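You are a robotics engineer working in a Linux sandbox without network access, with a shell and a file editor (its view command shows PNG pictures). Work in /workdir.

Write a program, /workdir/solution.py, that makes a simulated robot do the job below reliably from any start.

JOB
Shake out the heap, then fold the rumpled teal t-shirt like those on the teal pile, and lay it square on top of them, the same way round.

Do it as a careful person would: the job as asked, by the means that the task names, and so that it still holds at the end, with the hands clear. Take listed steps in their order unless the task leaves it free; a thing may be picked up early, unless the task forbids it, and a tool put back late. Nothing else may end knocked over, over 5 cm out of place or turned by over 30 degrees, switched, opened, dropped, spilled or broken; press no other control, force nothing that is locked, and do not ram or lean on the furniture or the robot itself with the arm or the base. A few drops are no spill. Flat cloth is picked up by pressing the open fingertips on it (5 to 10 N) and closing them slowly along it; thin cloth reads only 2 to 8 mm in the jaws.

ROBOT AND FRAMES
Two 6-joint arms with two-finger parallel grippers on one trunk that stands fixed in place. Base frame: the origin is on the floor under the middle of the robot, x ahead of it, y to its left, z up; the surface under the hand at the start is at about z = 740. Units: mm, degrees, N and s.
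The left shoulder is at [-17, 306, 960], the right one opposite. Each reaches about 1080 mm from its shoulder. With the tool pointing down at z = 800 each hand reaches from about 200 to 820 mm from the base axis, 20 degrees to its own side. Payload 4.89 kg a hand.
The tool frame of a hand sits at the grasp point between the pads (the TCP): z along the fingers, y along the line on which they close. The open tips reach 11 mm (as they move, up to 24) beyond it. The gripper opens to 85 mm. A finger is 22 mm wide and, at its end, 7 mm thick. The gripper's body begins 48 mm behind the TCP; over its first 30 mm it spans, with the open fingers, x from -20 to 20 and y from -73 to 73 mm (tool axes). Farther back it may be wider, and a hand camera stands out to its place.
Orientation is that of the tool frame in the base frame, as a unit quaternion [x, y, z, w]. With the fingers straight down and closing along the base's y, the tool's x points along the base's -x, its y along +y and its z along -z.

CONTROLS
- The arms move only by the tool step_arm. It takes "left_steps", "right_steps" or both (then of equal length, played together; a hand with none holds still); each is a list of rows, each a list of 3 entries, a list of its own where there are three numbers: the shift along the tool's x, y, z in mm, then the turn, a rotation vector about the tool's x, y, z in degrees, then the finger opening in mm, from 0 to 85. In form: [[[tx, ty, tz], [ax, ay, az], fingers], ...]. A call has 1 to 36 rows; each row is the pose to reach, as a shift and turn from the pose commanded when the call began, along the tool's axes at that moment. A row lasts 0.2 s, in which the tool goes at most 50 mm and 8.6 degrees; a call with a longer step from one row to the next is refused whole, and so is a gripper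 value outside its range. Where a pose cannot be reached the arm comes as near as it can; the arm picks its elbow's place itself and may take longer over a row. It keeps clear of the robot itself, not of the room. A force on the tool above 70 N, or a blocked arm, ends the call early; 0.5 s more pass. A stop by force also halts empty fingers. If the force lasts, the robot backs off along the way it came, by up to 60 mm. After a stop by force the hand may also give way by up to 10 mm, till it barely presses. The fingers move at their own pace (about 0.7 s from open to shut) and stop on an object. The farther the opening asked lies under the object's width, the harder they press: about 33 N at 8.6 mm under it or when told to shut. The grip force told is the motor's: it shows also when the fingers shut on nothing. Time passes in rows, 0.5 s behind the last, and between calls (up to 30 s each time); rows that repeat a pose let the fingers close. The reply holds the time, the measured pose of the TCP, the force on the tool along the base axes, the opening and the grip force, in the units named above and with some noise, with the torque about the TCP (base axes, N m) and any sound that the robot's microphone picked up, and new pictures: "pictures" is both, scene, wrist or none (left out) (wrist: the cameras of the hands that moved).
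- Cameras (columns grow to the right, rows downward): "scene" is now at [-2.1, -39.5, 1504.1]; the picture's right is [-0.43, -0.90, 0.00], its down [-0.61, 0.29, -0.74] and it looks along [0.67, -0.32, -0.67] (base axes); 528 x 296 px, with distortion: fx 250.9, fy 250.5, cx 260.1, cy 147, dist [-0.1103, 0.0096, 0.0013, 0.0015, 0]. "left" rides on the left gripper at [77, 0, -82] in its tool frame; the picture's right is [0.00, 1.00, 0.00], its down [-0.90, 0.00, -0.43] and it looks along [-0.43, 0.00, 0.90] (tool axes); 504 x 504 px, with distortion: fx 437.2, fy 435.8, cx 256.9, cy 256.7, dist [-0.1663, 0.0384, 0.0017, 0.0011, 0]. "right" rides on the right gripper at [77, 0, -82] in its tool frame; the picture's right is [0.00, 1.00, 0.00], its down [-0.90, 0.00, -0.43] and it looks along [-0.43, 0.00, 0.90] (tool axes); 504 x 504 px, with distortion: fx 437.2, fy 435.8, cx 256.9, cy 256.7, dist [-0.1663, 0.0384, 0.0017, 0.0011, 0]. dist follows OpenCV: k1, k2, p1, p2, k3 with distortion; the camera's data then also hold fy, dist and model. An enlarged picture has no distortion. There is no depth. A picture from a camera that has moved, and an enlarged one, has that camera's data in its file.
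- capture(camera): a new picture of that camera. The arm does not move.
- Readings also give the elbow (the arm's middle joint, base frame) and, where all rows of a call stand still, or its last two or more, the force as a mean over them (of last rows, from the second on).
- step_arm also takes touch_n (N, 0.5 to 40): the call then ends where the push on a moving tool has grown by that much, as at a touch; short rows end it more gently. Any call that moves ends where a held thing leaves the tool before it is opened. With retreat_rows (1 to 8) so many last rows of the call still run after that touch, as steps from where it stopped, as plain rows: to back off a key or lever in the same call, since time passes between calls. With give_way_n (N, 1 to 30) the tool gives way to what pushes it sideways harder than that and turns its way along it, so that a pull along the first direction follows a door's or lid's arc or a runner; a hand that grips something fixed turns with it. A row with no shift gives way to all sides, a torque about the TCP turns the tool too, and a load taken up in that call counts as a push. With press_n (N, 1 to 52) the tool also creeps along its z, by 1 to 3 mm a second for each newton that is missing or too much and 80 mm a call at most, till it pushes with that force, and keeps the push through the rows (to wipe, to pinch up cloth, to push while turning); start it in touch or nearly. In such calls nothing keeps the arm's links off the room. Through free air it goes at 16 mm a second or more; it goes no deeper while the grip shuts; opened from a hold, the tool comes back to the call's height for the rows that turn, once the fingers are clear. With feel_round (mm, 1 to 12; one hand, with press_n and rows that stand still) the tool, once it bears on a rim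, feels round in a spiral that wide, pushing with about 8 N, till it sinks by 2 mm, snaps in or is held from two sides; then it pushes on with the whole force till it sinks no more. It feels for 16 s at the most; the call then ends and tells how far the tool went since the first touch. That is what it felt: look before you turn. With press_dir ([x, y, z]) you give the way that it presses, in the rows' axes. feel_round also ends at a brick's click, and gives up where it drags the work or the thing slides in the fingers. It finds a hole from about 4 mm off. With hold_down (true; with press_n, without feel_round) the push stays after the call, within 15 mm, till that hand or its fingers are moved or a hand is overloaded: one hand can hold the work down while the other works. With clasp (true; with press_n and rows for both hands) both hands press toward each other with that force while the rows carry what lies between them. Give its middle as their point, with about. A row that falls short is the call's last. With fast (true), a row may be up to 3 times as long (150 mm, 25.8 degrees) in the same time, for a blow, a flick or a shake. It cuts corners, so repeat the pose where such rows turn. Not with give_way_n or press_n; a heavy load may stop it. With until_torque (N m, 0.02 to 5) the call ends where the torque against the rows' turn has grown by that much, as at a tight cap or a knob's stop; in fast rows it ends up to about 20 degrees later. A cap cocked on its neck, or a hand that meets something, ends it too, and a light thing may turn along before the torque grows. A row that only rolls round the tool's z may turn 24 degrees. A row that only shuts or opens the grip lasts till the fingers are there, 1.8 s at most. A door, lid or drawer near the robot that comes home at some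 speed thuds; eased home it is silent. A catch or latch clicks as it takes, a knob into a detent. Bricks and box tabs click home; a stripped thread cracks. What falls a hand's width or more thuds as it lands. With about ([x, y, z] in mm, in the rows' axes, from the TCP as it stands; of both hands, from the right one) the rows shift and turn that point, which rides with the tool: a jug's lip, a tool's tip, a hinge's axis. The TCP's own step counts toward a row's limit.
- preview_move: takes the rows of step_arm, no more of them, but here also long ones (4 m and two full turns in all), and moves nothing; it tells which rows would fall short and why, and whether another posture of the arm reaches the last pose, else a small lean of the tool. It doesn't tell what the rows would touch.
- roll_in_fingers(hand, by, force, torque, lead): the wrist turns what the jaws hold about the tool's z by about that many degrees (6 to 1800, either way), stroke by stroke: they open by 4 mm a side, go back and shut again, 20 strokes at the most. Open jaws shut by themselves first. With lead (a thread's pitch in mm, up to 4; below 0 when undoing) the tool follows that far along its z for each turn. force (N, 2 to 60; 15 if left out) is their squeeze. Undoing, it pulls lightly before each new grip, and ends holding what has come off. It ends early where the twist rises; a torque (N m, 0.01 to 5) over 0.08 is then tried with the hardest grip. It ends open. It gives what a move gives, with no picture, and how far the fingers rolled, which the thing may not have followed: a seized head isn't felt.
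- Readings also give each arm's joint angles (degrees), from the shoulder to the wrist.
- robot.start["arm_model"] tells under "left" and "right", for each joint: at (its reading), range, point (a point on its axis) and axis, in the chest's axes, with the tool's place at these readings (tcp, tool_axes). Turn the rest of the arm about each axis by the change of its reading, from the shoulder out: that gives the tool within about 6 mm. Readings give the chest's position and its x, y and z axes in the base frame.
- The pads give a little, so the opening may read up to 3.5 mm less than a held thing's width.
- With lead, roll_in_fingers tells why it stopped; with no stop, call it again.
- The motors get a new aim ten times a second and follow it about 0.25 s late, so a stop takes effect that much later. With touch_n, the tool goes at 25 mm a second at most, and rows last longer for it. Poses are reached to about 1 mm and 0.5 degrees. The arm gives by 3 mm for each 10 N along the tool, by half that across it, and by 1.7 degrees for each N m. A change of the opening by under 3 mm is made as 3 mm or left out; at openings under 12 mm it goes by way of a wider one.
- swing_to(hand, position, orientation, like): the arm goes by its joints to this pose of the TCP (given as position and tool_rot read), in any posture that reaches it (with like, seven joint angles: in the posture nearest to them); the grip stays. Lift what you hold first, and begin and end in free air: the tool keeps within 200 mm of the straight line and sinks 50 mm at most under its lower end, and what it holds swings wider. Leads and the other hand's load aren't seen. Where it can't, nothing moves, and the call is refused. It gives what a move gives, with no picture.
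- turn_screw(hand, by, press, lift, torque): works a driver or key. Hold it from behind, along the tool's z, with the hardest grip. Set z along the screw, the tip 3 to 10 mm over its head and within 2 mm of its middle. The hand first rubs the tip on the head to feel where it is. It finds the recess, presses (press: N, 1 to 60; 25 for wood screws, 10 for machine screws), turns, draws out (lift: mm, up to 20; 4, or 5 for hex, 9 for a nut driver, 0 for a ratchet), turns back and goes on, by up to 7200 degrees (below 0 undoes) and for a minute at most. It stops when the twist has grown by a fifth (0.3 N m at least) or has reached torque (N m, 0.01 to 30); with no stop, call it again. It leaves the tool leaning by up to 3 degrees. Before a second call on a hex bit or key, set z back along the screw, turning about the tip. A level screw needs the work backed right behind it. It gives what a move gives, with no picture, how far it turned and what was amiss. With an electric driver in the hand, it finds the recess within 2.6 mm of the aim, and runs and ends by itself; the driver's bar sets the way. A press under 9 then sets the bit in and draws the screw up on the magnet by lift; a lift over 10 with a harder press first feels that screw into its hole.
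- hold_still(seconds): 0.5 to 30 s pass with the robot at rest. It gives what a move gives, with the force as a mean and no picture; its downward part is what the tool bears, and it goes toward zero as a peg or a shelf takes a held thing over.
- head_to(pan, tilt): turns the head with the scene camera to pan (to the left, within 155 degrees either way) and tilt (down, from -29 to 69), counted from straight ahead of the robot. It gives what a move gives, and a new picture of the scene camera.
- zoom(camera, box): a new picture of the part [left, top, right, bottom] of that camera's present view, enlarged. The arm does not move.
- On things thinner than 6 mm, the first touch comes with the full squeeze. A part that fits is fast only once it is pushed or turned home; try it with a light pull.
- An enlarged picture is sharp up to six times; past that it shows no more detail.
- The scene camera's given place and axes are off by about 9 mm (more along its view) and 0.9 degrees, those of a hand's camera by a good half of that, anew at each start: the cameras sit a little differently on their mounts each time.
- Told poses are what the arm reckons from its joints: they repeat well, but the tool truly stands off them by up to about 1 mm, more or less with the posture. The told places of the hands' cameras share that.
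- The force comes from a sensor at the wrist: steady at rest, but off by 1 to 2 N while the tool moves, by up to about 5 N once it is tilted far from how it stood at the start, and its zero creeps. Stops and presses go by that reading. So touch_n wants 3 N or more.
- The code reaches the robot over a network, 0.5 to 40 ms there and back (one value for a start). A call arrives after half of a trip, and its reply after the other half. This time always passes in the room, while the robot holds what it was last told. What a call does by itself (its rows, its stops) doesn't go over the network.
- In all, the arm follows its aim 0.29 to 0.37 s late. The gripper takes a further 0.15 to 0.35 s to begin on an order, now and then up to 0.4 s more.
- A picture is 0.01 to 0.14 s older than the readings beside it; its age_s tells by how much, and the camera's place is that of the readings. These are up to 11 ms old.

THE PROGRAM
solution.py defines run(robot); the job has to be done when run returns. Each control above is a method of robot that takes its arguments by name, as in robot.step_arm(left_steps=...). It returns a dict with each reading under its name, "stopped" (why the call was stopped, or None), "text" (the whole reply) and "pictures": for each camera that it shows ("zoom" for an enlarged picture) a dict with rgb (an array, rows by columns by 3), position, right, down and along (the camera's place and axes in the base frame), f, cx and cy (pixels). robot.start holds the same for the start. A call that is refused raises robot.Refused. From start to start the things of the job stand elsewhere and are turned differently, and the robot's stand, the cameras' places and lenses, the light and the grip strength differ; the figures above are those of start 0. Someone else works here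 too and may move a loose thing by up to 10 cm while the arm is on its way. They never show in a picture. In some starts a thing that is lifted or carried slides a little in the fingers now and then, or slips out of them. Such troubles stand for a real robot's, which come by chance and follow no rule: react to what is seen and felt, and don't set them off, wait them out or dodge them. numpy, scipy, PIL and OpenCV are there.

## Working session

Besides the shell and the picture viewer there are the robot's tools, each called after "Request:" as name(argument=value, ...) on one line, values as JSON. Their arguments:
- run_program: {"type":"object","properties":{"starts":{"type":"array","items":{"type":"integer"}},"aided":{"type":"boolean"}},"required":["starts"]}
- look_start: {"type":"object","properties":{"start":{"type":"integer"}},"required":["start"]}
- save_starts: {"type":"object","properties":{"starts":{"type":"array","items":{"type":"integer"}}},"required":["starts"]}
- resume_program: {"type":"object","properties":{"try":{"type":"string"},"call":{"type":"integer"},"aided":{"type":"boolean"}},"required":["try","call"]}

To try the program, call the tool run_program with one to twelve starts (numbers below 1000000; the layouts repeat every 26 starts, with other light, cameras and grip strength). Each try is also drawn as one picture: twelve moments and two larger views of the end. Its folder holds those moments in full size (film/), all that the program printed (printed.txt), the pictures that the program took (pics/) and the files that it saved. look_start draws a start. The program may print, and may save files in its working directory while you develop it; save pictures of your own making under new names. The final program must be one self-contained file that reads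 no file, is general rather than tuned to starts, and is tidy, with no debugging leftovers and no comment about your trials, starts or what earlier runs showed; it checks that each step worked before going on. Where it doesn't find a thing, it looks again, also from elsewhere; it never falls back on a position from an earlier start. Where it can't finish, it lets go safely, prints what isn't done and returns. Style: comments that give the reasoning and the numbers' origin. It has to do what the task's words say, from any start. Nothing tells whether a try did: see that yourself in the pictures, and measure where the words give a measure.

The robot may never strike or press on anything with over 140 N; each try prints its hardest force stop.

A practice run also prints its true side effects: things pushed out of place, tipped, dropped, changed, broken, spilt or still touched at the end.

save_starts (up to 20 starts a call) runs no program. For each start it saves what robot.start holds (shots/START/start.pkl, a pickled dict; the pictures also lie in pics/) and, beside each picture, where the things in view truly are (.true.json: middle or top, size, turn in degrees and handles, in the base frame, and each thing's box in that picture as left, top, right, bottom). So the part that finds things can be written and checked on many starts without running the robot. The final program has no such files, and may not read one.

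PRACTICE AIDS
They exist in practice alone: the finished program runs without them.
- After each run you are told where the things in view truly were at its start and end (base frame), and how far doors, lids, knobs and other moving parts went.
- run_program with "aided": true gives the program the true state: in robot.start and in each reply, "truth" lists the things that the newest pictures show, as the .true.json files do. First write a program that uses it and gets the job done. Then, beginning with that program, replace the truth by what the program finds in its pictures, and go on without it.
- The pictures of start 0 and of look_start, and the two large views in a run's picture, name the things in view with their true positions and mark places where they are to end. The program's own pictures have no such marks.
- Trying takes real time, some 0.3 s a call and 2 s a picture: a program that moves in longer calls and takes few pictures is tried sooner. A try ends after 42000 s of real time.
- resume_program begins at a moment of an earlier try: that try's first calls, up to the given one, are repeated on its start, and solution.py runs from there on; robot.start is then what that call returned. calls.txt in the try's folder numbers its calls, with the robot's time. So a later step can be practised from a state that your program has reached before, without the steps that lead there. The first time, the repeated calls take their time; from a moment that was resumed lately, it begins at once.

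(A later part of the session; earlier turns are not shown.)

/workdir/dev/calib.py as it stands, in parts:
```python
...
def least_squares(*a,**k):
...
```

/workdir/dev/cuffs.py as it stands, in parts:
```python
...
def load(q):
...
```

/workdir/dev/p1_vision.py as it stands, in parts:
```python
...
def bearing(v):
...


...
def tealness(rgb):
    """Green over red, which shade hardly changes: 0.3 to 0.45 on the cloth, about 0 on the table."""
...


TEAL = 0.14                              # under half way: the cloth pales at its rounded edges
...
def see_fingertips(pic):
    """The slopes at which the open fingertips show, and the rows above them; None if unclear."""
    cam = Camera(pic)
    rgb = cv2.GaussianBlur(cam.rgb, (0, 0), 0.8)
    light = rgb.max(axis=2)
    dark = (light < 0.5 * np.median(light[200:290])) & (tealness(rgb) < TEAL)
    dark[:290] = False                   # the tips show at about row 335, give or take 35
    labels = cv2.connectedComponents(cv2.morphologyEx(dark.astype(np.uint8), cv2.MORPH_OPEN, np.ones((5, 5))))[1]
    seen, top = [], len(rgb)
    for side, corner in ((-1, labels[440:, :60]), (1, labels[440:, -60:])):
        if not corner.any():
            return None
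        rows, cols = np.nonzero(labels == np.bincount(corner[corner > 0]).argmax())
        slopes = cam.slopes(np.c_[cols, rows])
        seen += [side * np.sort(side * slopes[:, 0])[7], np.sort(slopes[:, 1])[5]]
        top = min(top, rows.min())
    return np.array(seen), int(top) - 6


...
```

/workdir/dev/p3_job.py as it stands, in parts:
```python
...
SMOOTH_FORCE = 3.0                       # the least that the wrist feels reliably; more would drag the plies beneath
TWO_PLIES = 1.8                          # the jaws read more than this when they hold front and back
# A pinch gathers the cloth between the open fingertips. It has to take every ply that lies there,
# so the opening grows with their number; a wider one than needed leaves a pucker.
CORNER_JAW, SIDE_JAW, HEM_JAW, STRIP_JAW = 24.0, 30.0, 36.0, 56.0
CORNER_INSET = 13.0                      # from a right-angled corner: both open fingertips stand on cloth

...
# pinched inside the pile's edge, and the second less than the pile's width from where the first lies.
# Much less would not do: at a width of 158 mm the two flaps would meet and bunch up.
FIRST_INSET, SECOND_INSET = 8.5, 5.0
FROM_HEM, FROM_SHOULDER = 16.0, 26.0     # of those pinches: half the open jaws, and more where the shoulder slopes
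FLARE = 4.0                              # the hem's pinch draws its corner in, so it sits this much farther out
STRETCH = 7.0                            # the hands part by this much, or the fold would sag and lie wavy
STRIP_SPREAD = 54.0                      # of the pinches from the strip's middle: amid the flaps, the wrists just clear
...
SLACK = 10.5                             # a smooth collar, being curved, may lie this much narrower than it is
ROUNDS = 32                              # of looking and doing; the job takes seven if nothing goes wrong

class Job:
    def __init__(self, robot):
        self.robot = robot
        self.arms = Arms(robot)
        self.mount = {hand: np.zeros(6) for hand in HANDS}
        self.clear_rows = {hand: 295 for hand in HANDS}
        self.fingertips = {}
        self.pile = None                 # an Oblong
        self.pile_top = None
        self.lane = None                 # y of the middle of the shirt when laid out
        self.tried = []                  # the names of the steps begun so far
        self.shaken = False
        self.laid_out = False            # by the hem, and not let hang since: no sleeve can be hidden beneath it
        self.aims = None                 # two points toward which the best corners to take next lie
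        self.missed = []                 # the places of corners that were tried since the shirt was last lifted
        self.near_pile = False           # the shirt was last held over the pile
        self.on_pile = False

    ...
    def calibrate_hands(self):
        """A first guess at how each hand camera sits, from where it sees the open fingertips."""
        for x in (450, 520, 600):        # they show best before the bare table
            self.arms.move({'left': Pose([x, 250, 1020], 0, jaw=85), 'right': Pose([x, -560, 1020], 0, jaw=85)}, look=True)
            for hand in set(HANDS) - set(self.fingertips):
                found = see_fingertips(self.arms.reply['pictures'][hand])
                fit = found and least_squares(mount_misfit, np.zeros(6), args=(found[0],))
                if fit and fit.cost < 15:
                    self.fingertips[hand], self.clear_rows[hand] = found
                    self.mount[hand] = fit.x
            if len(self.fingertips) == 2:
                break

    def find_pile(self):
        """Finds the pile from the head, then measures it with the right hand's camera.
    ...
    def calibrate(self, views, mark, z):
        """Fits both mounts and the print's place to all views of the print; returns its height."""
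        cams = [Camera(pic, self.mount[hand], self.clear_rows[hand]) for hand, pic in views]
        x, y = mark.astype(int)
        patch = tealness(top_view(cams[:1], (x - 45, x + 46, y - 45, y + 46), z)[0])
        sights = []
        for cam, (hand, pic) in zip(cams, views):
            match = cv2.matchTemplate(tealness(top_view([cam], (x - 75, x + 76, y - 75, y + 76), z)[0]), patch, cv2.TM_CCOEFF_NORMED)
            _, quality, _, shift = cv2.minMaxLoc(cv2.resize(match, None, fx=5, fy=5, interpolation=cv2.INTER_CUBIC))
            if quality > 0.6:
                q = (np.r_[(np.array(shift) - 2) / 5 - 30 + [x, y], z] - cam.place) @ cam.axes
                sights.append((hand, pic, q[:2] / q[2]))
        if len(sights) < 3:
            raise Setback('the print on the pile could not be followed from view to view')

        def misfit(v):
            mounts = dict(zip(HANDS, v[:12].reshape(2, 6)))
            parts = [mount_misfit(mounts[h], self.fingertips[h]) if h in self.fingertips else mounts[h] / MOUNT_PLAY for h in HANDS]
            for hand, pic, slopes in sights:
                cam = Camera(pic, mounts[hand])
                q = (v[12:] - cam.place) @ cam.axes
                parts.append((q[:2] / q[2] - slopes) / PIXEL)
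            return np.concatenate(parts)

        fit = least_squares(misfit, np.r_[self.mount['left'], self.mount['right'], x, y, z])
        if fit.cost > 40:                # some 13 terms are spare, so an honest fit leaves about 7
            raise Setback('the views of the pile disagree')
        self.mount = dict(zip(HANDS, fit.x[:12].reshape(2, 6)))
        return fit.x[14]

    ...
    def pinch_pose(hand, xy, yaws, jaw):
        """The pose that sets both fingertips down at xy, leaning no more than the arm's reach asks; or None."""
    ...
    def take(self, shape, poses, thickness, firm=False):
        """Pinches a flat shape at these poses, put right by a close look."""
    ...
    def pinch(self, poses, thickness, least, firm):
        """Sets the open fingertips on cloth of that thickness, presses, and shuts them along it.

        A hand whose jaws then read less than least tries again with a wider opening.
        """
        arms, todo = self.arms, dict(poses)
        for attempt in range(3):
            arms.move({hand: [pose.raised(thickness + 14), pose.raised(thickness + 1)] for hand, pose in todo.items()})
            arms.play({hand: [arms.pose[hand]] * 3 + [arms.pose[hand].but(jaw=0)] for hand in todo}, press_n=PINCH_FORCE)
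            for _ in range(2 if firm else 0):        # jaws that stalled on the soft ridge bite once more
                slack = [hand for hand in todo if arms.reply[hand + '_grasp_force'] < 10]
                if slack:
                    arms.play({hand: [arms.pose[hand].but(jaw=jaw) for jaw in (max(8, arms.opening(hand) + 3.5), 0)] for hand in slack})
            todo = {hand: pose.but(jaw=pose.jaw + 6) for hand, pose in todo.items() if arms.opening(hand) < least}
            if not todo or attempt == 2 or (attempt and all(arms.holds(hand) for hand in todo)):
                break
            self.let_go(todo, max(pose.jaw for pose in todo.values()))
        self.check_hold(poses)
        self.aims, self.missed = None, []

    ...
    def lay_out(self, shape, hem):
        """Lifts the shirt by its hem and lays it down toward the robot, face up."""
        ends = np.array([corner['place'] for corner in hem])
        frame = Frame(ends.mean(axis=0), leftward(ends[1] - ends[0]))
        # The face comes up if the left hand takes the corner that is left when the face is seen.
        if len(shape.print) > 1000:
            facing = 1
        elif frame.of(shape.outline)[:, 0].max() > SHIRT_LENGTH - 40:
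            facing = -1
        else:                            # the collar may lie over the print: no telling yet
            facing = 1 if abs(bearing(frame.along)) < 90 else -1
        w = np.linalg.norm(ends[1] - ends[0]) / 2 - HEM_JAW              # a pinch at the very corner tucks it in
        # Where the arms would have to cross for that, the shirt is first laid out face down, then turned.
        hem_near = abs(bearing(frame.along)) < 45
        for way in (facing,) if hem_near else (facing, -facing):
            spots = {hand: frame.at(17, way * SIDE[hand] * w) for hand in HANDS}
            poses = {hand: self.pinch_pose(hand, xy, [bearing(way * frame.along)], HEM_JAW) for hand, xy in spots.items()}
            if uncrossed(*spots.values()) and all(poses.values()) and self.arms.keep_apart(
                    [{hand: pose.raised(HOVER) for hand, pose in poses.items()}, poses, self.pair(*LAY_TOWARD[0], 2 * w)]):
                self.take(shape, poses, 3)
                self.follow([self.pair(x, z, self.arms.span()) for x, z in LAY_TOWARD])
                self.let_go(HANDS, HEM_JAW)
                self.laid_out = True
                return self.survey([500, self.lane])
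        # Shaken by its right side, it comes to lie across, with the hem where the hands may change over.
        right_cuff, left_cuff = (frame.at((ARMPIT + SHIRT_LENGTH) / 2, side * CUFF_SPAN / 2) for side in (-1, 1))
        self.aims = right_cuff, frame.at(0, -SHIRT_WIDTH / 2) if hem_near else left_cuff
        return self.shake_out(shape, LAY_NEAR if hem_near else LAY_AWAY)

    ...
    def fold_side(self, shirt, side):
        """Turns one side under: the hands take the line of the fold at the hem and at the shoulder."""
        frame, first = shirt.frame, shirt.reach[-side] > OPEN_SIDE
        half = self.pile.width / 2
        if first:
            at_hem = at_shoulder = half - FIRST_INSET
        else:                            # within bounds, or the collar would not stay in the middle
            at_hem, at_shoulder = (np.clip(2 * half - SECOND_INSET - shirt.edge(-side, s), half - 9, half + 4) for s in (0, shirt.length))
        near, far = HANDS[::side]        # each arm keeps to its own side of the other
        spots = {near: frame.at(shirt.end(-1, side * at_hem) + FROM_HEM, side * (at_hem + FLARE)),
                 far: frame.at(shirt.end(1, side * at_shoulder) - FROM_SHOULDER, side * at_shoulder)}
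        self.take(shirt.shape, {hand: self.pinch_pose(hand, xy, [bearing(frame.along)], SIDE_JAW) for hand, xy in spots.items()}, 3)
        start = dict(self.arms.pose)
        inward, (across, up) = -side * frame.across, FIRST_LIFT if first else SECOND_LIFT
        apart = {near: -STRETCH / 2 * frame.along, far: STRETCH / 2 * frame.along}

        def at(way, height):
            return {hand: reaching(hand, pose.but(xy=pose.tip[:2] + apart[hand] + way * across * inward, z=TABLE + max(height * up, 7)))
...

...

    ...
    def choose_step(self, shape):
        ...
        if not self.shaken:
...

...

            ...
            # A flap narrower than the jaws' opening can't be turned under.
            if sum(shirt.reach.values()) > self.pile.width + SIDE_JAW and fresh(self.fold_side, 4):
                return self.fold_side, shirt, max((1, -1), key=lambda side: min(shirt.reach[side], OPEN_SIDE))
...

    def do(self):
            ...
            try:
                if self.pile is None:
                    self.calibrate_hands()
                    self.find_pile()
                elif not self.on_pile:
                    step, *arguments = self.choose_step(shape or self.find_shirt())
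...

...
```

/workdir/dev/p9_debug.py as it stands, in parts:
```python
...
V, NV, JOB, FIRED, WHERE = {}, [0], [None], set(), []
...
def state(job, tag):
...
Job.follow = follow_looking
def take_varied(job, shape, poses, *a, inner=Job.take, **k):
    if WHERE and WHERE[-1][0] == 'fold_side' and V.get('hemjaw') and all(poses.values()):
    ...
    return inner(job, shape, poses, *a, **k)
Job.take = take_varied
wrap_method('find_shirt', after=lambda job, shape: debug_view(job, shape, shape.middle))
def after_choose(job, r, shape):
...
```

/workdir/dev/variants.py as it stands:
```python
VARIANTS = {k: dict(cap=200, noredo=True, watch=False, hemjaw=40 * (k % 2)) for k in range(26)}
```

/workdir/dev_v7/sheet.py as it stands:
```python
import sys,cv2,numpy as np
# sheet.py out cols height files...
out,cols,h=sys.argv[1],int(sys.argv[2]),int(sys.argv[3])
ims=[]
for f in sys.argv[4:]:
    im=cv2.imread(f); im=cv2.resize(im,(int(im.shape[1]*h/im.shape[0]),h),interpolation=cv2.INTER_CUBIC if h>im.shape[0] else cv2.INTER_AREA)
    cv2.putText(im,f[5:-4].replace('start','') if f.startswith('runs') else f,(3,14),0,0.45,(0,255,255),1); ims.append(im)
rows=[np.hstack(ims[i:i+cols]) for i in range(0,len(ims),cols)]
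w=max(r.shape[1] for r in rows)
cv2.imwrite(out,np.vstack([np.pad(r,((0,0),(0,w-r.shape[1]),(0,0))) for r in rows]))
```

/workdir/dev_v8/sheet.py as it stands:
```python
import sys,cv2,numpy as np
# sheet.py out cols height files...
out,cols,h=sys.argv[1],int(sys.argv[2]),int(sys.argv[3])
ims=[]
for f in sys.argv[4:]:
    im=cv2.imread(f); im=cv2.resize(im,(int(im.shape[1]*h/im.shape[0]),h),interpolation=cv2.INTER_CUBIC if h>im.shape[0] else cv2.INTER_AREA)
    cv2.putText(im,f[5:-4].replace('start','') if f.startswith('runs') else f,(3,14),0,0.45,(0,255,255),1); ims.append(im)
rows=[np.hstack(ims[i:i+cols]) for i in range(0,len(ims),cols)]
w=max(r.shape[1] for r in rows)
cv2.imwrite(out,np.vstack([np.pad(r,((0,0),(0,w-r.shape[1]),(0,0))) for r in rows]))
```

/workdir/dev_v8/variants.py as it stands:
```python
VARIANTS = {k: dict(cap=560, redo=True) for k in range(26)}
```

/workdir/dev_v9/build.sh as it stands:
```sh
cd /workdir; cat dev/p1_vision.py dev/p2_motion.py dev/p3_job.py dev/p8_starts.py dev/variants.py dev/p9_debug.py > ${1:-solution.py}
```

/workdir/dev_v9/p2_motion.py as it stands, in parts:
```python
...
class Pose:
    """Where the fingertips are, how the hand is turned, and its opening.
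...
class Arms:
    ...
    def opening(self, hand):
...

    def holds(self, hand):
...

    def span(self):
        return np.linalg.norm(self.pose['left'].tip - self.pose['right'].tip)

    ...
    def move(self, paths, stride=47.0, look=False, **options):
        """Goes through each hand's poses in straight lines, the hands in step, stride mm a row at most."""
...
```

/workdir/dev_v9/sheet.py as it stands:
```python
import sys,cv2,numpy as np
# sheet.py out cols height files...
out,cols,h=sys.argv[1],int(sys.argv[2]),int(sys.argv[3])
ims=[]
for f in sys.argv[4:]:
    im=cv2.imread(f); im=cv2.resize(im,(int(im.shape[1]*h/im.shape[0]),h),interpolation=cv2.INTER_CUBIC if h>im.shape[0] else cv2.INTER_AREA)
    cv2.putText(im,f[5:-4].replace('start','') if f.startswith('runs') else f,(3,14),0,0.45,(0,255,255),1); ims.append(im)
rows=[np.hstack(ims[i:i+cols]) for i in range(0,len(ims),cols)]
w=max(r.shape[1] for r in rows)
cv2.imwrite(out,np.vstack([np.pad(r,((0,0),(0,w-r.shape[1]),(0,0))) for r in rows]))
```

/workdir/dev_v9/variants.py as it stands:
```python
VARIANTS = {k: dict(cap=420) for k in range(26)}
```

View /workdir/view/a.png

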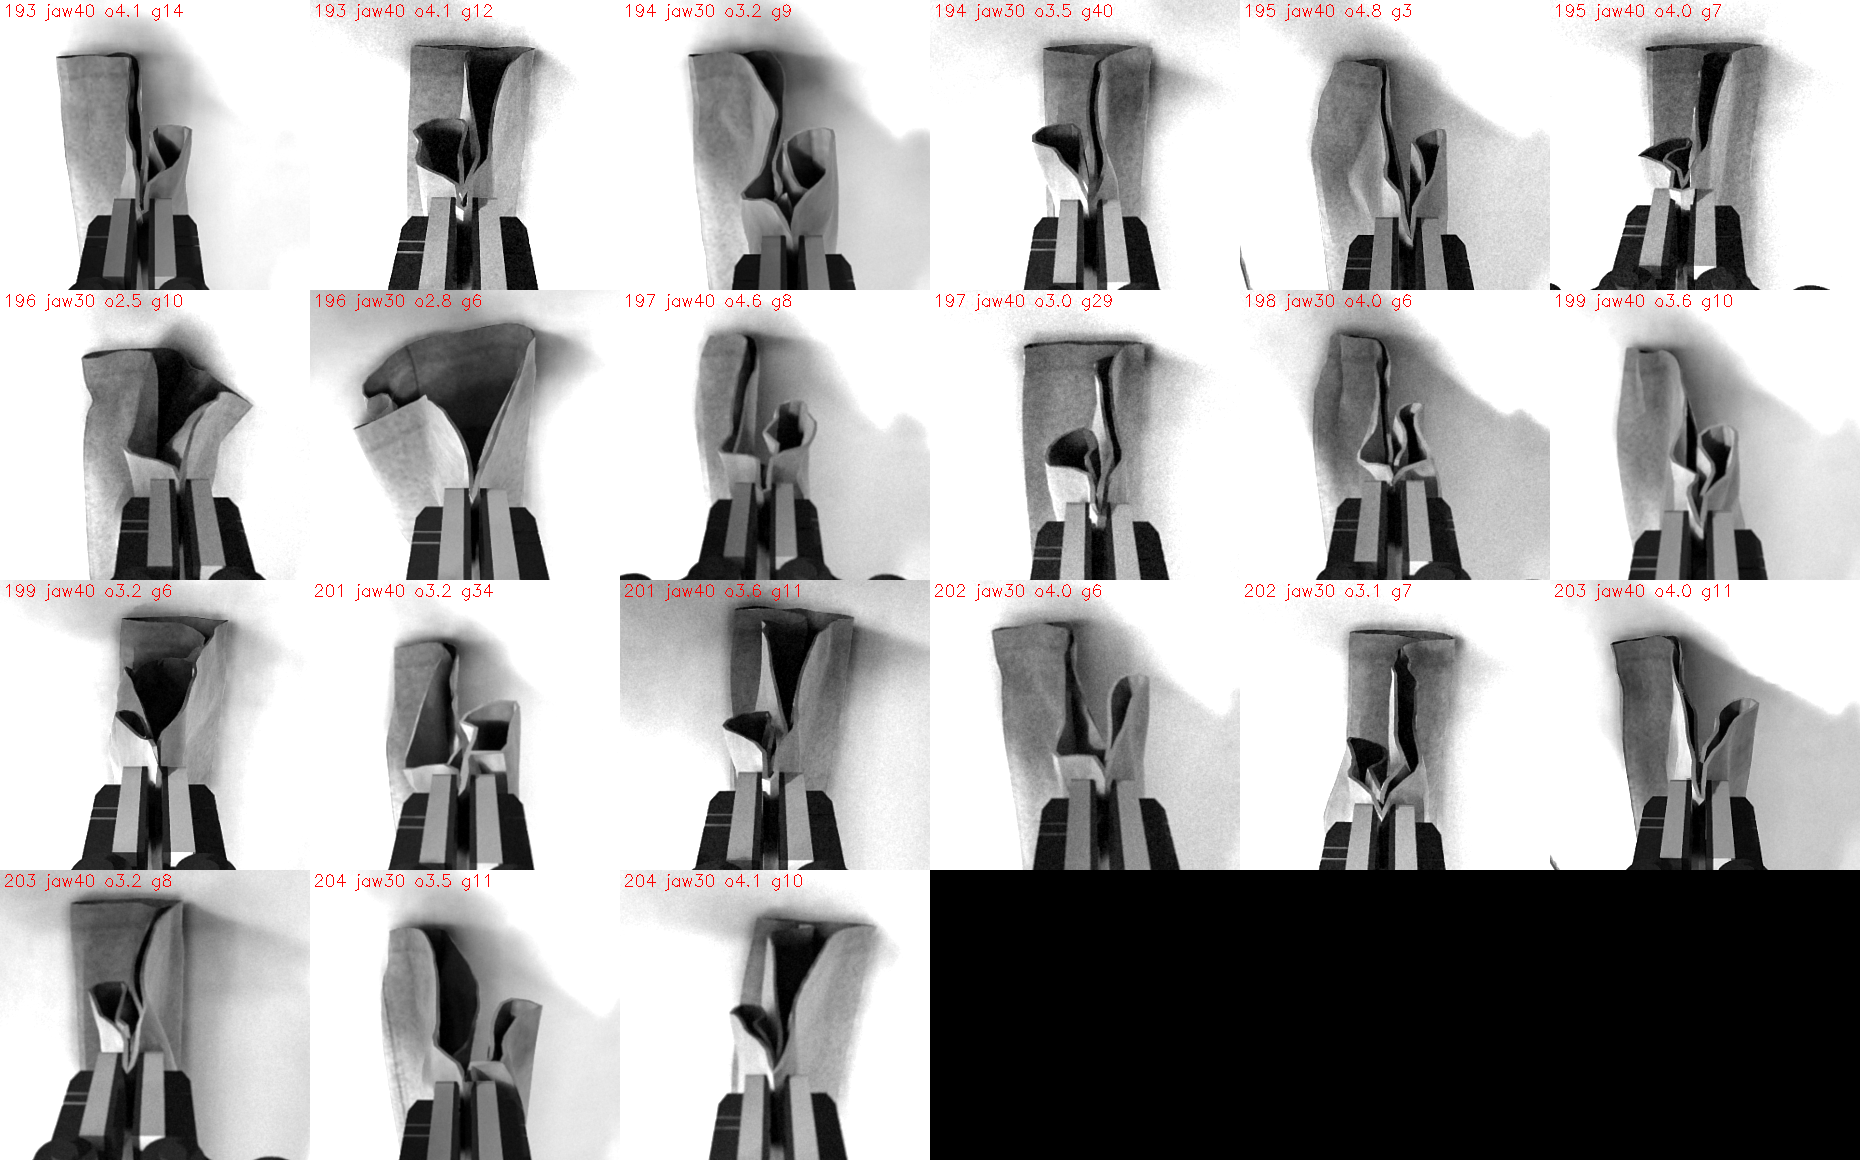

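```bash
cd /workdir; cat > dev/hembite.py <<'E'
import sys,re,ast
R=[]
for d in sys.argv[1:]:
    k=int(d.rstrip('/').split('start')[1]); L=[l for l in open(d+'/printed.txt').read().split('\n') if l.strip()]
    seq=[]; step=None
    for i,l in enumerate(L):
        if l.startswith('>> '): step=l.split()[1]; side=l.split()[-1]; t0=float(l.split()[3])
        if l.startswith('[pinched]'): pin=[tuple(map(float,x)) for x in re.findall(r'z([\d.]+) F[-\d.]+ o([\d.]+) g(\d+)',l)]; dt=float(l.split()[4])-t0
        if l.startswith('[survey') and 'truth' in L[i+1] and step in('lay_out','fold_side'):
            t=ast.literal_eval(L[i+1].split('truth',1)[1].strip()); seq.append((step,(pin if side=='1' else pin[::-1])+[dt],t['top_z']-740))
            if [s[0] for s in seq[-3:]]==['lay_out','fold_side','fold_side']:
                a,b=seq[-2][1],seq[-1][1]
                R.append((seq[-1][2],'%s %3d top %2.0f | hem %.1f g%2.0f sh %.1f dt %2.0f | hem %.1f g%2.0f sh %.1f dt %2.0f %s'%(d[5:8],k,seq[-1][2],*a[0][1:],a[1][1],a[2],*b[0][1:],b[1][1],b[2],'*'*(a[0][1]<3)+'+'*(b[0][1]<3))))
R=[s for _,s in sorted(R)]; n=(len(R)+1)//2
for a,b in zip(R[:n],R[n:]+['']): print(a.ljust(82),b)
E
python3 dev/hembite.py runs/01[6-9]_* runs/02[012379]_*; python3 dev/widen.py runs/029_*;  python3 dev/sheet.py view/a.png 6 400 runs/029_start{199,201,194}/top0[56].png $(for k in 199 201 194; do ls runs/029_start$k/side*.png | tail -1; done 2>/dev/null)
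```

```text
016  93 top 24 | hem 3.7 g 6 sh 4.0 dt 11 | hem 3.1 g 8 sh 3.7 dt 11               023 175 top 28 | hem 4.1 g10 sh 4.4 dt 11 | hem 4.8 g10 sh 3.7 dt 11 
023 181 top 24 | hem 3.7 g 9 sh 3.7 dt 11 | hem 3.7 g 8 sh 3.7 dt 12               023 181 top 28 | hem 3.0 g39 sh 3.3 dt  7 | hem 3.7 g39 sh 3.3 dt 11 
029 194 top 24 | hem 3.2 g 9 sh 3.5 dt 11 | hem 3.5 g41 sh 2.9 dt 11               027 189 top 28 | hem 3.5 g 7 sh 4.3 dt 12 | hem 4.3 g 8 sh 3.5 dt 11 
016  83 top 25 | hem 3.6 g12 sh 4.0 dt 12 | hem 3.6 g44 sh 3.2 dt  8               027 207 top 28 | hem 3.5 g 7 sh 4.0 dt 11 | hem 4.0 g 9 sh 4.5 dt 11 
016  94 top 25 | hem 3.6 g37 sh 3.6 dt 11 | hem 2.5 g38 sh 2.5 dt  7 +             021 117 top 29 | hem 4.4 g10 sh 3.9 dt 12 | hem 3.6 g10 sh 3.9 dt 11 
016  96 top 25 | hem 3.2 g15 sh 3.6 dt 11 | hem 2.8 g36 sh 3.2 dt 11 +             021 121 top 29 | hem 3.8 g 7 sh 3.8 dt 11 | hem 3.5 g10 sh 3.8 dt 11 
022 131 top 25 | hem 4.1 g 7 sh 4.1 dt 11 | hem 3.2 g 4 sh 3.2 dt 11               021 123 top 29 | hem 3.2 g 5 sh 3.2 dt 11 | hem 3.2 g 6 sh 3.6 dt 11 
022 144 top 25 | hem 3.1 g 7 sh 3.1 dt 12 | hem 2.1 g43 sh 2.3 dt  6 +             022 135 top 29 | hem 3.6 g21 sh 3.1 dt  8 | hem 4.0 g 5 sh 4.8 dt 11 
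023 156 top 25 | hem 3.6 g12 sh 4.0 dt 11 | hem 3.2 g 9 sh 3.6 dt 11               022 150 top 29 | hem 3.6 g 8 sh 4.1 dt 10 | hem 4.3 g10 sh 4.3 dt 10 
023 160 top 25 | hem 3.6 g28 sh 4.1 dt 11 | hem 4.1 g27 sh 3.6 dt  8               022 151 top 29 | hem 3.1 g11 sh 3.1 dt 11 | hem 3.6 g 6 sh 3.6 dt 11 
023 166 top 25 | hem 3.2 g 7 sh 4.1 dt 11 | hem 3.5 g 6 sh 4.3 dt 11               023 163 top 29 | hem 3.2 g 8 sh 3.2 dt 10 | hem 4.4 g11 sh 4.0 dt 11 
023 166 top 25 | hem 3.5 g 7 sh 4.1 dt 11 | hem 4.1 g20 sh 4.3 dt 11               023 164 top 29 | hem 3.6 g11 sh 3.6 dt 10 | hem 3.6 g12 sh 3.6 dt 11 
027 182 top 25 | hem 3.9 g 6 sh 3.7 dt 10 | hem 4.4 g 6 sh 4.4 dt 11               023 173 top 29 | hem 3.8 g 8 sh 3.8 dt 11 | hem 3.8 g25 sh 3.5 dt 11 
029 201 top 25 | hem 3.2 g34 sh 3.2 dt  7 | hem 4.0 g10 sh 4.0 dt 11               023 180 top 29 | hem 3.2 g 5 sh 4.0 dt 11 | hem 3.2 g27 sh 3.6 dt  7 
029 202 top 25 | hem 3.6 g24 sh 4.0 dt 11 | hem 3.1 g24 sh 3.1 dt 11               027 185 top 29 | hem 2.7 g20 sh 4.1 dt 11 | hem 3.2 g11 sh 3.6 dt 12 *
016  98 top 26 | hem 3.6 g 4 sh 3.6 dt 11 | hem 2.4 g25 sh 3.6 dt  6 +             029 199 top 29 | hem 4.3 g10 sh 3.6 dt 11 | hem 3.6 g12 sh 3.2 dt 11 
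021 104 top 26 | hem 3.5 g23 sh 3.8 dt 11 | hem 3.2 g10 sh 3.2 dt 11               029 203 top 29 | hem 4.0 g10 sh 4.0 dt 11 | hem 4.0 g11 sh 3.2 dt 12 
021 114 top 26 | hem 3.1 g10 sh 3.5 dt 10 | hem 3.8 g11 sh 3.8 dt 11               029 204 top 29 | hem 2.7 g40 sh 3.5 dt 10 | hem 3.5 g40 sh 4.3 dt 10 *
021 116 top 26 | hem 3.2 g 8 sh 4.0 dt 11 | hem 4.5 g 8 sh 4.0 dt 11               021 113 top 30 | hem 4.0 g 6 sh 3.6 dt 11 | hem 4.0 g 5 sh 3.6 dt 11 
021 126 top 26 | hem 3.1 g28 sh 4.0 dt 11 | hem 2.8 g 8 sh 4.0 dt 11 +             023 165 top 30 | hem 3.2 g 5 sh 3.5 dt 11 | hem 2.8 g 5 sh 4.0 dt 11 +
021 129 top 26 | hem 3.1 g35 sh 2.9 dt  7 | hem 3.6 g10 sh 3.1 dt 11               029 193 top 30 | hem 4.1 g15 sh 4.1 dt 11 | hem 4.1 g12 sh 4.1 dt 11 
023 180 top 26 | hem 3.6 g 9 sh 3.6 dt 12 | hem 3.6 g27 sh 4.0 dt 11               022 148 top 31 | hem 3.7 g10 sh 3.7 dt 11 | hem 3.7 g 9 sh 4.8 dt 11 
027 187 top 26 | hem 2.5 g27 sh 3.1 dt  7 | hem 2.8 g26 sh 3.6 dt 11 *+            023 163 top 31 | hem 3.6 g39 sh 2.9 dt  7 | hem 2.5 g 7 sh 4.0 dt 11 +
027 188 top 26 | hem 3.2 g 7 sh 3.6 dt 10 | hem 4.0 g 7 sh 3.6 dt 11               016  83 top 32 | hem 3.6 g 9 sh 4.0 dt 11 | hem 4.4 g13 sh 2.9 dt 11 
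027 191 top 26 | hem 3.6 g13 sh 3.6 dt 11 | hem 4.0 g10 sh 3.6 dt 11               021 111 top 32 | hem 3.5 g 8 sh 3.8 dt 11 | hem 2.8 g 8 sh 3.8 dt 11 +
029 195 top 26 | hem 5.3 g 4 sh 3.5 dt 11 | hem 4.4 g 8 sh 3.5 dt 11               027 185 top 32 | hem 4.4 g10 sh 4.1 dt 12 | hem 3.2 g 8 sh 2.7 dt 11 
029 197 top 26 | hem 4.6 g 8 sh 4.6 dt 12 | hem 3.4 g28 sh 3.0 dt  7               027 190 top 32 | hem 3.6 g22 sh 3.6 dt  6 | hem 4.8 g 6 sh 4.8 dt 11 
016  95 top 27 | hem 3.7 g12 sh 3.1 dt 11 | hem 3.1 g12 sh 3.1 dt 11               023 160 top 33 | hem 3.6 g27 sh 4.8 dt 11 | hem 2.7 g11 sh 3.6 dt 11 +
023 165 top 27 | hem 4.0 g 8 sh 3.5 dt 11 | hem 4.0 g 3 sh 3.5 dt 11               023 156 top 34 | hem 3.6 g11 sh 3.6 dt 11 | hem 3.6 g11 sh 4.4 dt 11 
023 168 top 27 | hem 2.9 g12 sh 3.8 dt 11 | hem 3.2 g10 sh 3.8 dt 11 *             016  98 top 35 | hem 3.6 g 6 sh 4.1 dt 12 | hem 2.7 g 6 sh 4.1 dt 11 +
023 173 top 27 | hem 2.8 g25 sh 3.1 dt  7 | hem 3.8 g 5 sh 4.5 dt 12 *             016  85 top 36 | hem 2.4 g 8 sh 4.0 dt 11 | hem 2.8 g 5 sh 4.0 dt 11 *+
027 183 top 27 | hem 4.1 g12 sh 3.6 dt 12 | hem 3.2 g 6 sh 3.6 dt 11               023 179 top 36 | hem 2.8 g 7 sh 3.5 dt 11 | hem 4.0 g36 sh 4.5 dt 11 *
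027 192 top 27 | hem 3.6 g 9 sh 4.0 dt 11 | hem 4.0 g30 sh 3.2 dt 11               029 196 top 38 | hem 2.5 g10 sh 3.5 dt 12 | hem 2.8 g 7 sh 3.2 dt 11 *+
016  90 top 28 | hem 3.2 g 8 sh 4.0 dt 11 | hem 3.6 g35 sh 4.0 dt 11               022 136 top 39 | hem 2.9 g10 sh 4.1 dt 11 | hem 2.9 g 6 sh 3.6 dt 11 *+
016  97 top 28 | hem 3.6 g 8 sh 3.9 dt 11 | hem 3.6 g33 sh 3.9 dt 11               027 184 top 39 | hem 2.8 g 7 sh 4.0 dt 12 | hem 2.8 g 5 sh 3.6 dt 11 *+
016 103 top 28 | hem 3.7 g 7 sh 4.4 dt 12 | hem 4.4 g 7 sh 4.4 dt 11               016  82 top 40 | hem 3.5 g 7 sh 4.3 dt 11 | hem 2.7 g 7 sh 4.1 dt 11 +
021 108 top 28 | hem 3.5 g 8 sh 3.5 dt 11 | hem 3.8 g11 sh 3.8 dt 11               022 146 top 40 | hem 2.9 g 6 sh 3.6 dt 11 | hem 2.4 g 9 sh 3.6 dt 11 *+
021 112 top 28 | hem 3.5 g10 sh 3.8 dt 11 | hem 3.8 g 8 sh 3.1 dt 11               023 175 top 40 | hem 2.7 g 6 sh 4.1 dt 10 | hem 3.7 g 8 sh 3.7 dt 11 *
022 132 top 28 | hem 4.0 g28 sh 4.0 dt 11 | hem 3.7 g10 sh 3.7 dt 11               027 186 top 40 | hem 2.9 g 7 sh 3.2 dt 11 | hem 2.3 g15 sh 3.2 dt 11 *+
022 133 top 28 | hem 3.6 g15 sh 3.6 dt 11 | hem 3.2 g13 sh 4.0 dt 11               016  78 top 42 | hem 2.3 g27 sh 3.0 dt  7 | hem 3.0 g 9 sh 3.0 dt 11 *
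022 141 top 28 | hem 3.2 g10 sh 3.6 dt 11 | hem 3.6 g10 sh 4.0 dt 11               016  82 top 42 | hem 3.2 g 5 sh 4.3 dt 11 | hem 2.4 g 9 sh 4.9 dt 11 +
022 145 top 28 | hem 3.5 g 6 sh 3.5 dt 11 | hem 4.0 g 5 sh 4.0 dt 11               
029 193 yaw   6 strip [198. 193. 189. 186.] sh L/R from collar  98  93 -> 103  92 collar  -2-> -9 edges L  94 R 101 far 195 near 188 o6.5 g36 o6.5 g34
029 194 yaw -22 strip [194. 188. 183. 184.] sh L/R from collar  93  95 ->  94 111 collar  -2-> -1 edges L  93 R 112 far 205 near 184 o7.2 g26 o6.7 g22
029 195 yaw   2 strip [192. 187. 187. 190.] sh L/R from collar  96  96 -> 103  92 collar  -4-> -7 edges L  96 R  99 far 195 near 186 o6.8 g13 o7.3 g13
029 196 yaw   7 strip [182. 177. 176. 174.] sh L/R from collar  92  87 -> 107  78 collar  -4->-11 edges L  96 R  89 far 185 near 175 o6.8 g14 o4.0 g24
029 197 yaw   4 strip [192. 180. 178. 176.] sh L/R from collar  89  90 ->  88 101 collar  -1->  1 edges L  90 R 100 far 189 near 172 o8.4 g18 o7.2 g17
029 199 yaw -14 strip [196. 192. 196. 196.] sh L/R from collar  92 106 -> 104 109 collar   6-> -9 edges L  95 R 118 far 213 near 186 o6.5 g18 o5.9 g15
029 201 yaw  -5 strip [203. 184. 181. 177.] sh L/R from collar  82 100 -> 102 117 collar   8->  1 edges L 103 R 116 far 219 near 184 o6.0 g20 o6.4 g26
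029 202 yaw -15 strip [212. 184. 183. 178.] sh L/R from collar  90  93 ->  96  92 collar   0->-11 edges L  85 R 103 far 188 near 186 o6.3 g14 o7.1 g22
029 203 yaw  17 strip [186. 175. 177. 177.] sh L/R from collar  89  91 ->  89  98 collar  -2->  0 edges L  90 R  98 far 187 near 174 o7.2 g28 o7.6 g21
029 204 yaw  18 strip [199. 177. 173. 172.] sh L/R from collar  88  87 ->  91  90 collar   1->  1 edges L  92 R  89 far 181 near 177 o5.7 g35 o6.5 g30
```

View /workdir/view/a.png

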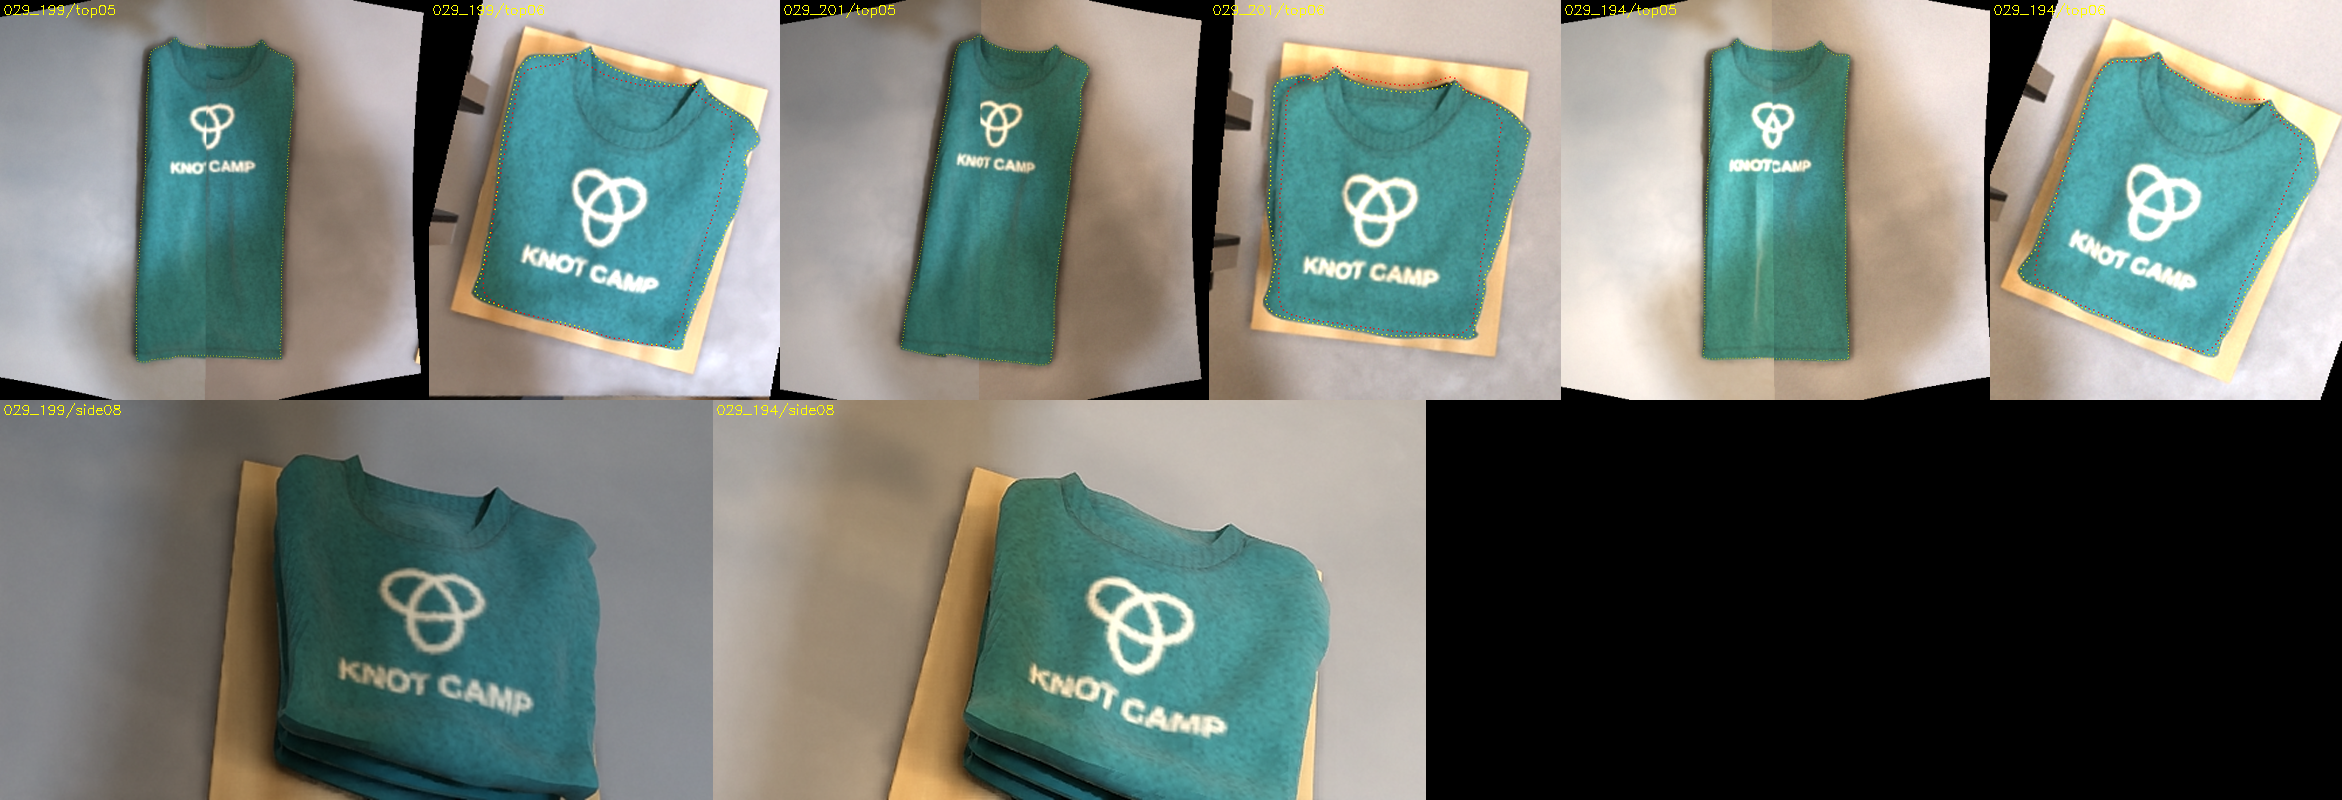

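```bash
cd /workdir; python3 - <<'E'
def sub(path, a, b):
    s = open(path).read(); assert s.count(a) == 1, (path, a, s.count(a)); open(path, 'w').write(s.replace(a, b))
p1, p2, p3, p9 = 'dev/p1_vision.py', 'dev/p2_motion.py', 'dev/p3_job.py', 'dev/p9_debug.py'
# calibration
sub(p1, """    light = rgb.max(axis=2)
    dark = (light < 0.5 * np.median(light[200:290])) & (tealness(rgb) < TEAL)
""", """    if (tealness(rgb[290:420]) > TEAL).mean() > 0.01:    # the cloth's dark folds would pass for fingers
        return None
    light = rgb.max(axis=2)
    dark = light < 0.5 * np.median(light[200:290])
""")
sub(p3, "        self.fingertips = {}\n", "        self.fingertips = None           # for each hand, where its camera saw them\n")
sub(p3, """        for x in (450, 520, 600):        # they show best before the bare table
            self.arms.move({'left': Pose([x, 250, 1020], 0, jaw=85), 'right': Pose([x, -560, 1020], 0, jaw=85)}, look=True)
""", """        self.fingertips = {}
        for left, right in (((450, 300), (450, -40)), ((520, 250), (450, -740)), ((600, 300), (600, -40))):     # till bare table lies behind them
            self.arms.move({'left': Pose([*left, 1020], 0, jaw=85), 'right': Pose([*right, 1020], 0, jaw=85)}, look=True)
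""")
sub(p3, """        if fit.cost > 40:                # some 13 terms are spare, so an honest fit leaves about 7
""", """        if fit.cost > 40:                # some 13 terms are spare, so an honest fit leaves about 7
            self.fingertips = {}         # they may have been misread, and the print alone will do
""")
sub(p3, """                if self.pile is None:
                    self.calibrate_hands()
                    self.find_pile()
""", """                if self.fingertips is None:
                    self.calibrate_hands()
                elif self.pile is None:
                    self.find_pile()
""")
sub(p3, "the job takes seven if", "the job takes eight if")
# pinch
sub(p2, """    def span(self):
""", """    def bite(self, hand):
        \"\"\"The thickness of the cloth in the jaws, which a squeeze of 33 N makes 1 mm less.\"\"\"
        return self.opening(hand) + self.reply[hand + '_grasp_force'] / 33 if self.holds(hand) else 0

    def span(self):
""")
sub(p3, "TWO_PLIES = 1.8                          # the jaws read more than this when they hold front and back\n",
        "TWO_PLIES = 3.25                         # a thinner bite has missed the back, which would buckle up inside the shirt\n")
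sub(p3, "CORNER_JAW, SIDE_JAW, HEM_JAW, STRIP_JAW = 24.0, 30.0, 36.0, 56.0\n", "CORNER_JAW, SHOULDER_JAW, HEM_JAW, STRIP_JAW = 24.0, 30.0, 38.0, 56.0\n")
sub(p3, "# so the opening grows with their number; a wider one than needed leaves a pucker.\n",
        "# so the opening grows with their number and where no seam joins them; too wide a one leaves a pucker.\n")
sub(p3, "        A hand whose jaws then read less than least tries again with a wider opening.\n", "        A hand whose bite is then thinner than least tries again with a wider opening.\n")
sub(p3, "if arms.opening(hand) < least}", "if arms.bite(hand) < least}")
sub(p3, """# Much less would not do: at a width of 158 mm the two flaps would meet and bunch up.
FIRST_INSET, SECOND_INSET = 8.5, 5.0
FROM_HEM, FROM_SHOULDER = 16.0, 26.0     # of those pinches: half the open jaws, and more where the shoulder slopes
FLARE = 4.0                              # the hem's pinch draws its corner in, so it sits this much farther out
""", """# Much less would not do: at a width of 158 mm the two flaps would meet.
FIRST_INSET, SECOND_INSET = 11.0, 11.0
FROM_HEM, FROM_SHOULDER = 16.0, 26.0     # of those pinches: half a finger and 5 mm, and more where the shoulder slopes
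""")
sub(p3, "half - 9, half + 4)", "half - 12, half + 2)")
sub(p3, "side * (at_hem + FLARE))", "side * at_hem)")
sub(p3, "        self.take(shirt.shape, {hand: self.pinch_pose(hand, xy, [bearing(frame.along)], SIDE_JAW) for hand, xy in spots.items()}, 3)\n",
        "        jaws = {near: HEM_JAW, far: SHOULDER_JAW}\n        self.take(shirt.shape, {hand: self.pinch_pose(hand, xy, [bearing(frame.along)], jaws[hand]) for hand, xy in spots.items()}, 3)\n")
sub(p3, "self.pile.width + SIDE_JAW and", "self.pile.width + SHOULDER_JAW and")
sub(p3, "/ 2 - HEM_JAW              # a pinch", "/ 2 - 36                   # a pinch")
s = open(p9).read(); a = s.index('def take_varied'); b = s.index('Job.take = take_varied\n') + len('Job.take = take_varied\n')
open(p9, 'w').write(s[:a] + """def let_go_logged(job, hands, jaw, inner=Job.let_go):
    if WHERE and WHERE[-1][0] == 'pinch': state(job, 'REPINCH ' + ' '.join(hands))
    return inner(job, hands, jaw)
Job.let_go = let_go_logged
""" + s[b:])
E
grep -n "STRIP_TOLERANCE\|SIDE_JAW\|FLARE" dev/p[123]*.py
python3 - <<'E'
import sys,glob,json
exec(open('/workdir/dev/p1_vision.py').read())
def pic(q):
    d=json.load(open(q[:-3]+'json')); d['rgb']=cv2.imread(q)[:,:,::-1].copy(); return d
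c=[]
for q in sorted(glob.glob('/workdir/runs/02[2379]_*/pics/001_left.png')):
    f=see_fingertips(pic(q)); c.append(round(least_squares(mount_misfit,np.zeros(6),args=(f[0],)).cost,1) if f else None)
print(c); print([see_fingertips(pic(q)) is None for q in sorted(glob.glob('/workdir/runs/029_*/pics/001_right.png'))])
E
echo 'VARIANTS = {k: dict(cap=260, noredo=True, watch=False) for k in range(26)}' > dev/variants.py
sh dev/build.sh; for k in 0 7 13 25; do python3 dev/mock.py solution.py $k 2>&1 | grep -E 'MOCK|RESULT|Trace|Error|Setback|REP' ; done
```

```text
dev/p3_job.py:46:STRIP_TOLERANCE = 18.0                   # for its width and its collar's place; the last fold may add to either
dev/p3_job.py:611:            if flaw < STRIP_TOLERANCE and strip.overhang < STICKING_OUT and fresh(self.put_on_pile, 3):
[np.float64(1.6), np.float64(0.9), np.float64(2.9), np.float64(0.7), np.float64(1.8), np.float64(1.2), np.float64(3.1), np.float64(3.4), np.float64(1.5), np.float64(0.7), np.float64(2.3), np.float64(0.4), np.float64(1.7), np.float64(1.3), np.float64(0.2), np.float64(0.5), np.float64(2.5), np.float64(0.2), np.float64(1.5), np.float64(2.8), np.float64(7.2), np.float64(0.5), np.float64(1.0), np.float64(2.5), np.float64(1.0), np.float64(1.4), np.float64(2.1), np.float64(2.2), np.float64(2.5), np.float64(2.3), np.float64(1.8), np.float64(1.6), np.float64(2.3), np.float64(2.7), np.float64(6.6), np.float64(1.4), np.float64(3.1), np.float64(6.0), np.float64(2.4), np.float64(2.9), np.float64(3.7), np.float64(0.8), np.float64(3.3), np.float64(3.1), np.float64(0.9), np.float64(1.9), np.float64(2.2), np.float64(0.7)]
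[True, True, True, True, True, True, True, True, True, True, True, True]
RESULT None
RESULT None
RESULT None
RESULT None
```

```bash
cd /workdir; ls dev; wc -l dev/p1*.py dev/p2*.py dev/p3*.py dev/p4*.py; cat dev/variants.py; cat dev/final.sh dev/build.sh
```

```text
again.py
base.py
bite.py
build.sh
calib.py
closing.py
cuffs.py
decide.py
e1.py
e2.py
e3.py
e4.py
e5.py
final.sh
fing.py
fk.py
heaps.py
hembite.py
hems.py
judge.py
mock.py
mont.py
p1_vision.py
p2_motion.py
p3_job.py
p4_run.py
p7_piles.py
p7_states.py
p8_starts.py
p9_debug.py
p9_grid.py
p9_probe.py
p9_resume.py
p9_smooth.py
probe.py
relief.py
roc.py
seq.sh
sheet.py
stacks.py
state.py
strips.py
t1.py
variants.py
vis.py
widen.py
x1.py
xb.sh
  391 dev/p1_vision.py
  175 dev/p2_motion.py
  660 dev/p3_job.py
    5 dev/p4_run.py
 1231 total
VARIANTS = {k: dict(cap=260, noredo=True, watch=False) for k in range(26)}
cd /workdir; cat dev/p1_vision.py dev/p2_motion.py dev/p3_job.py dev/p4_run.py > ${1:-solution.py}
cd /workdir; cat dev/p1_vision.py dev/p2_motion.py dev/p3_job.py dev/p8_starts.py dev/variants.py dev/p9_debug.py > ${1:-solution.py}
```

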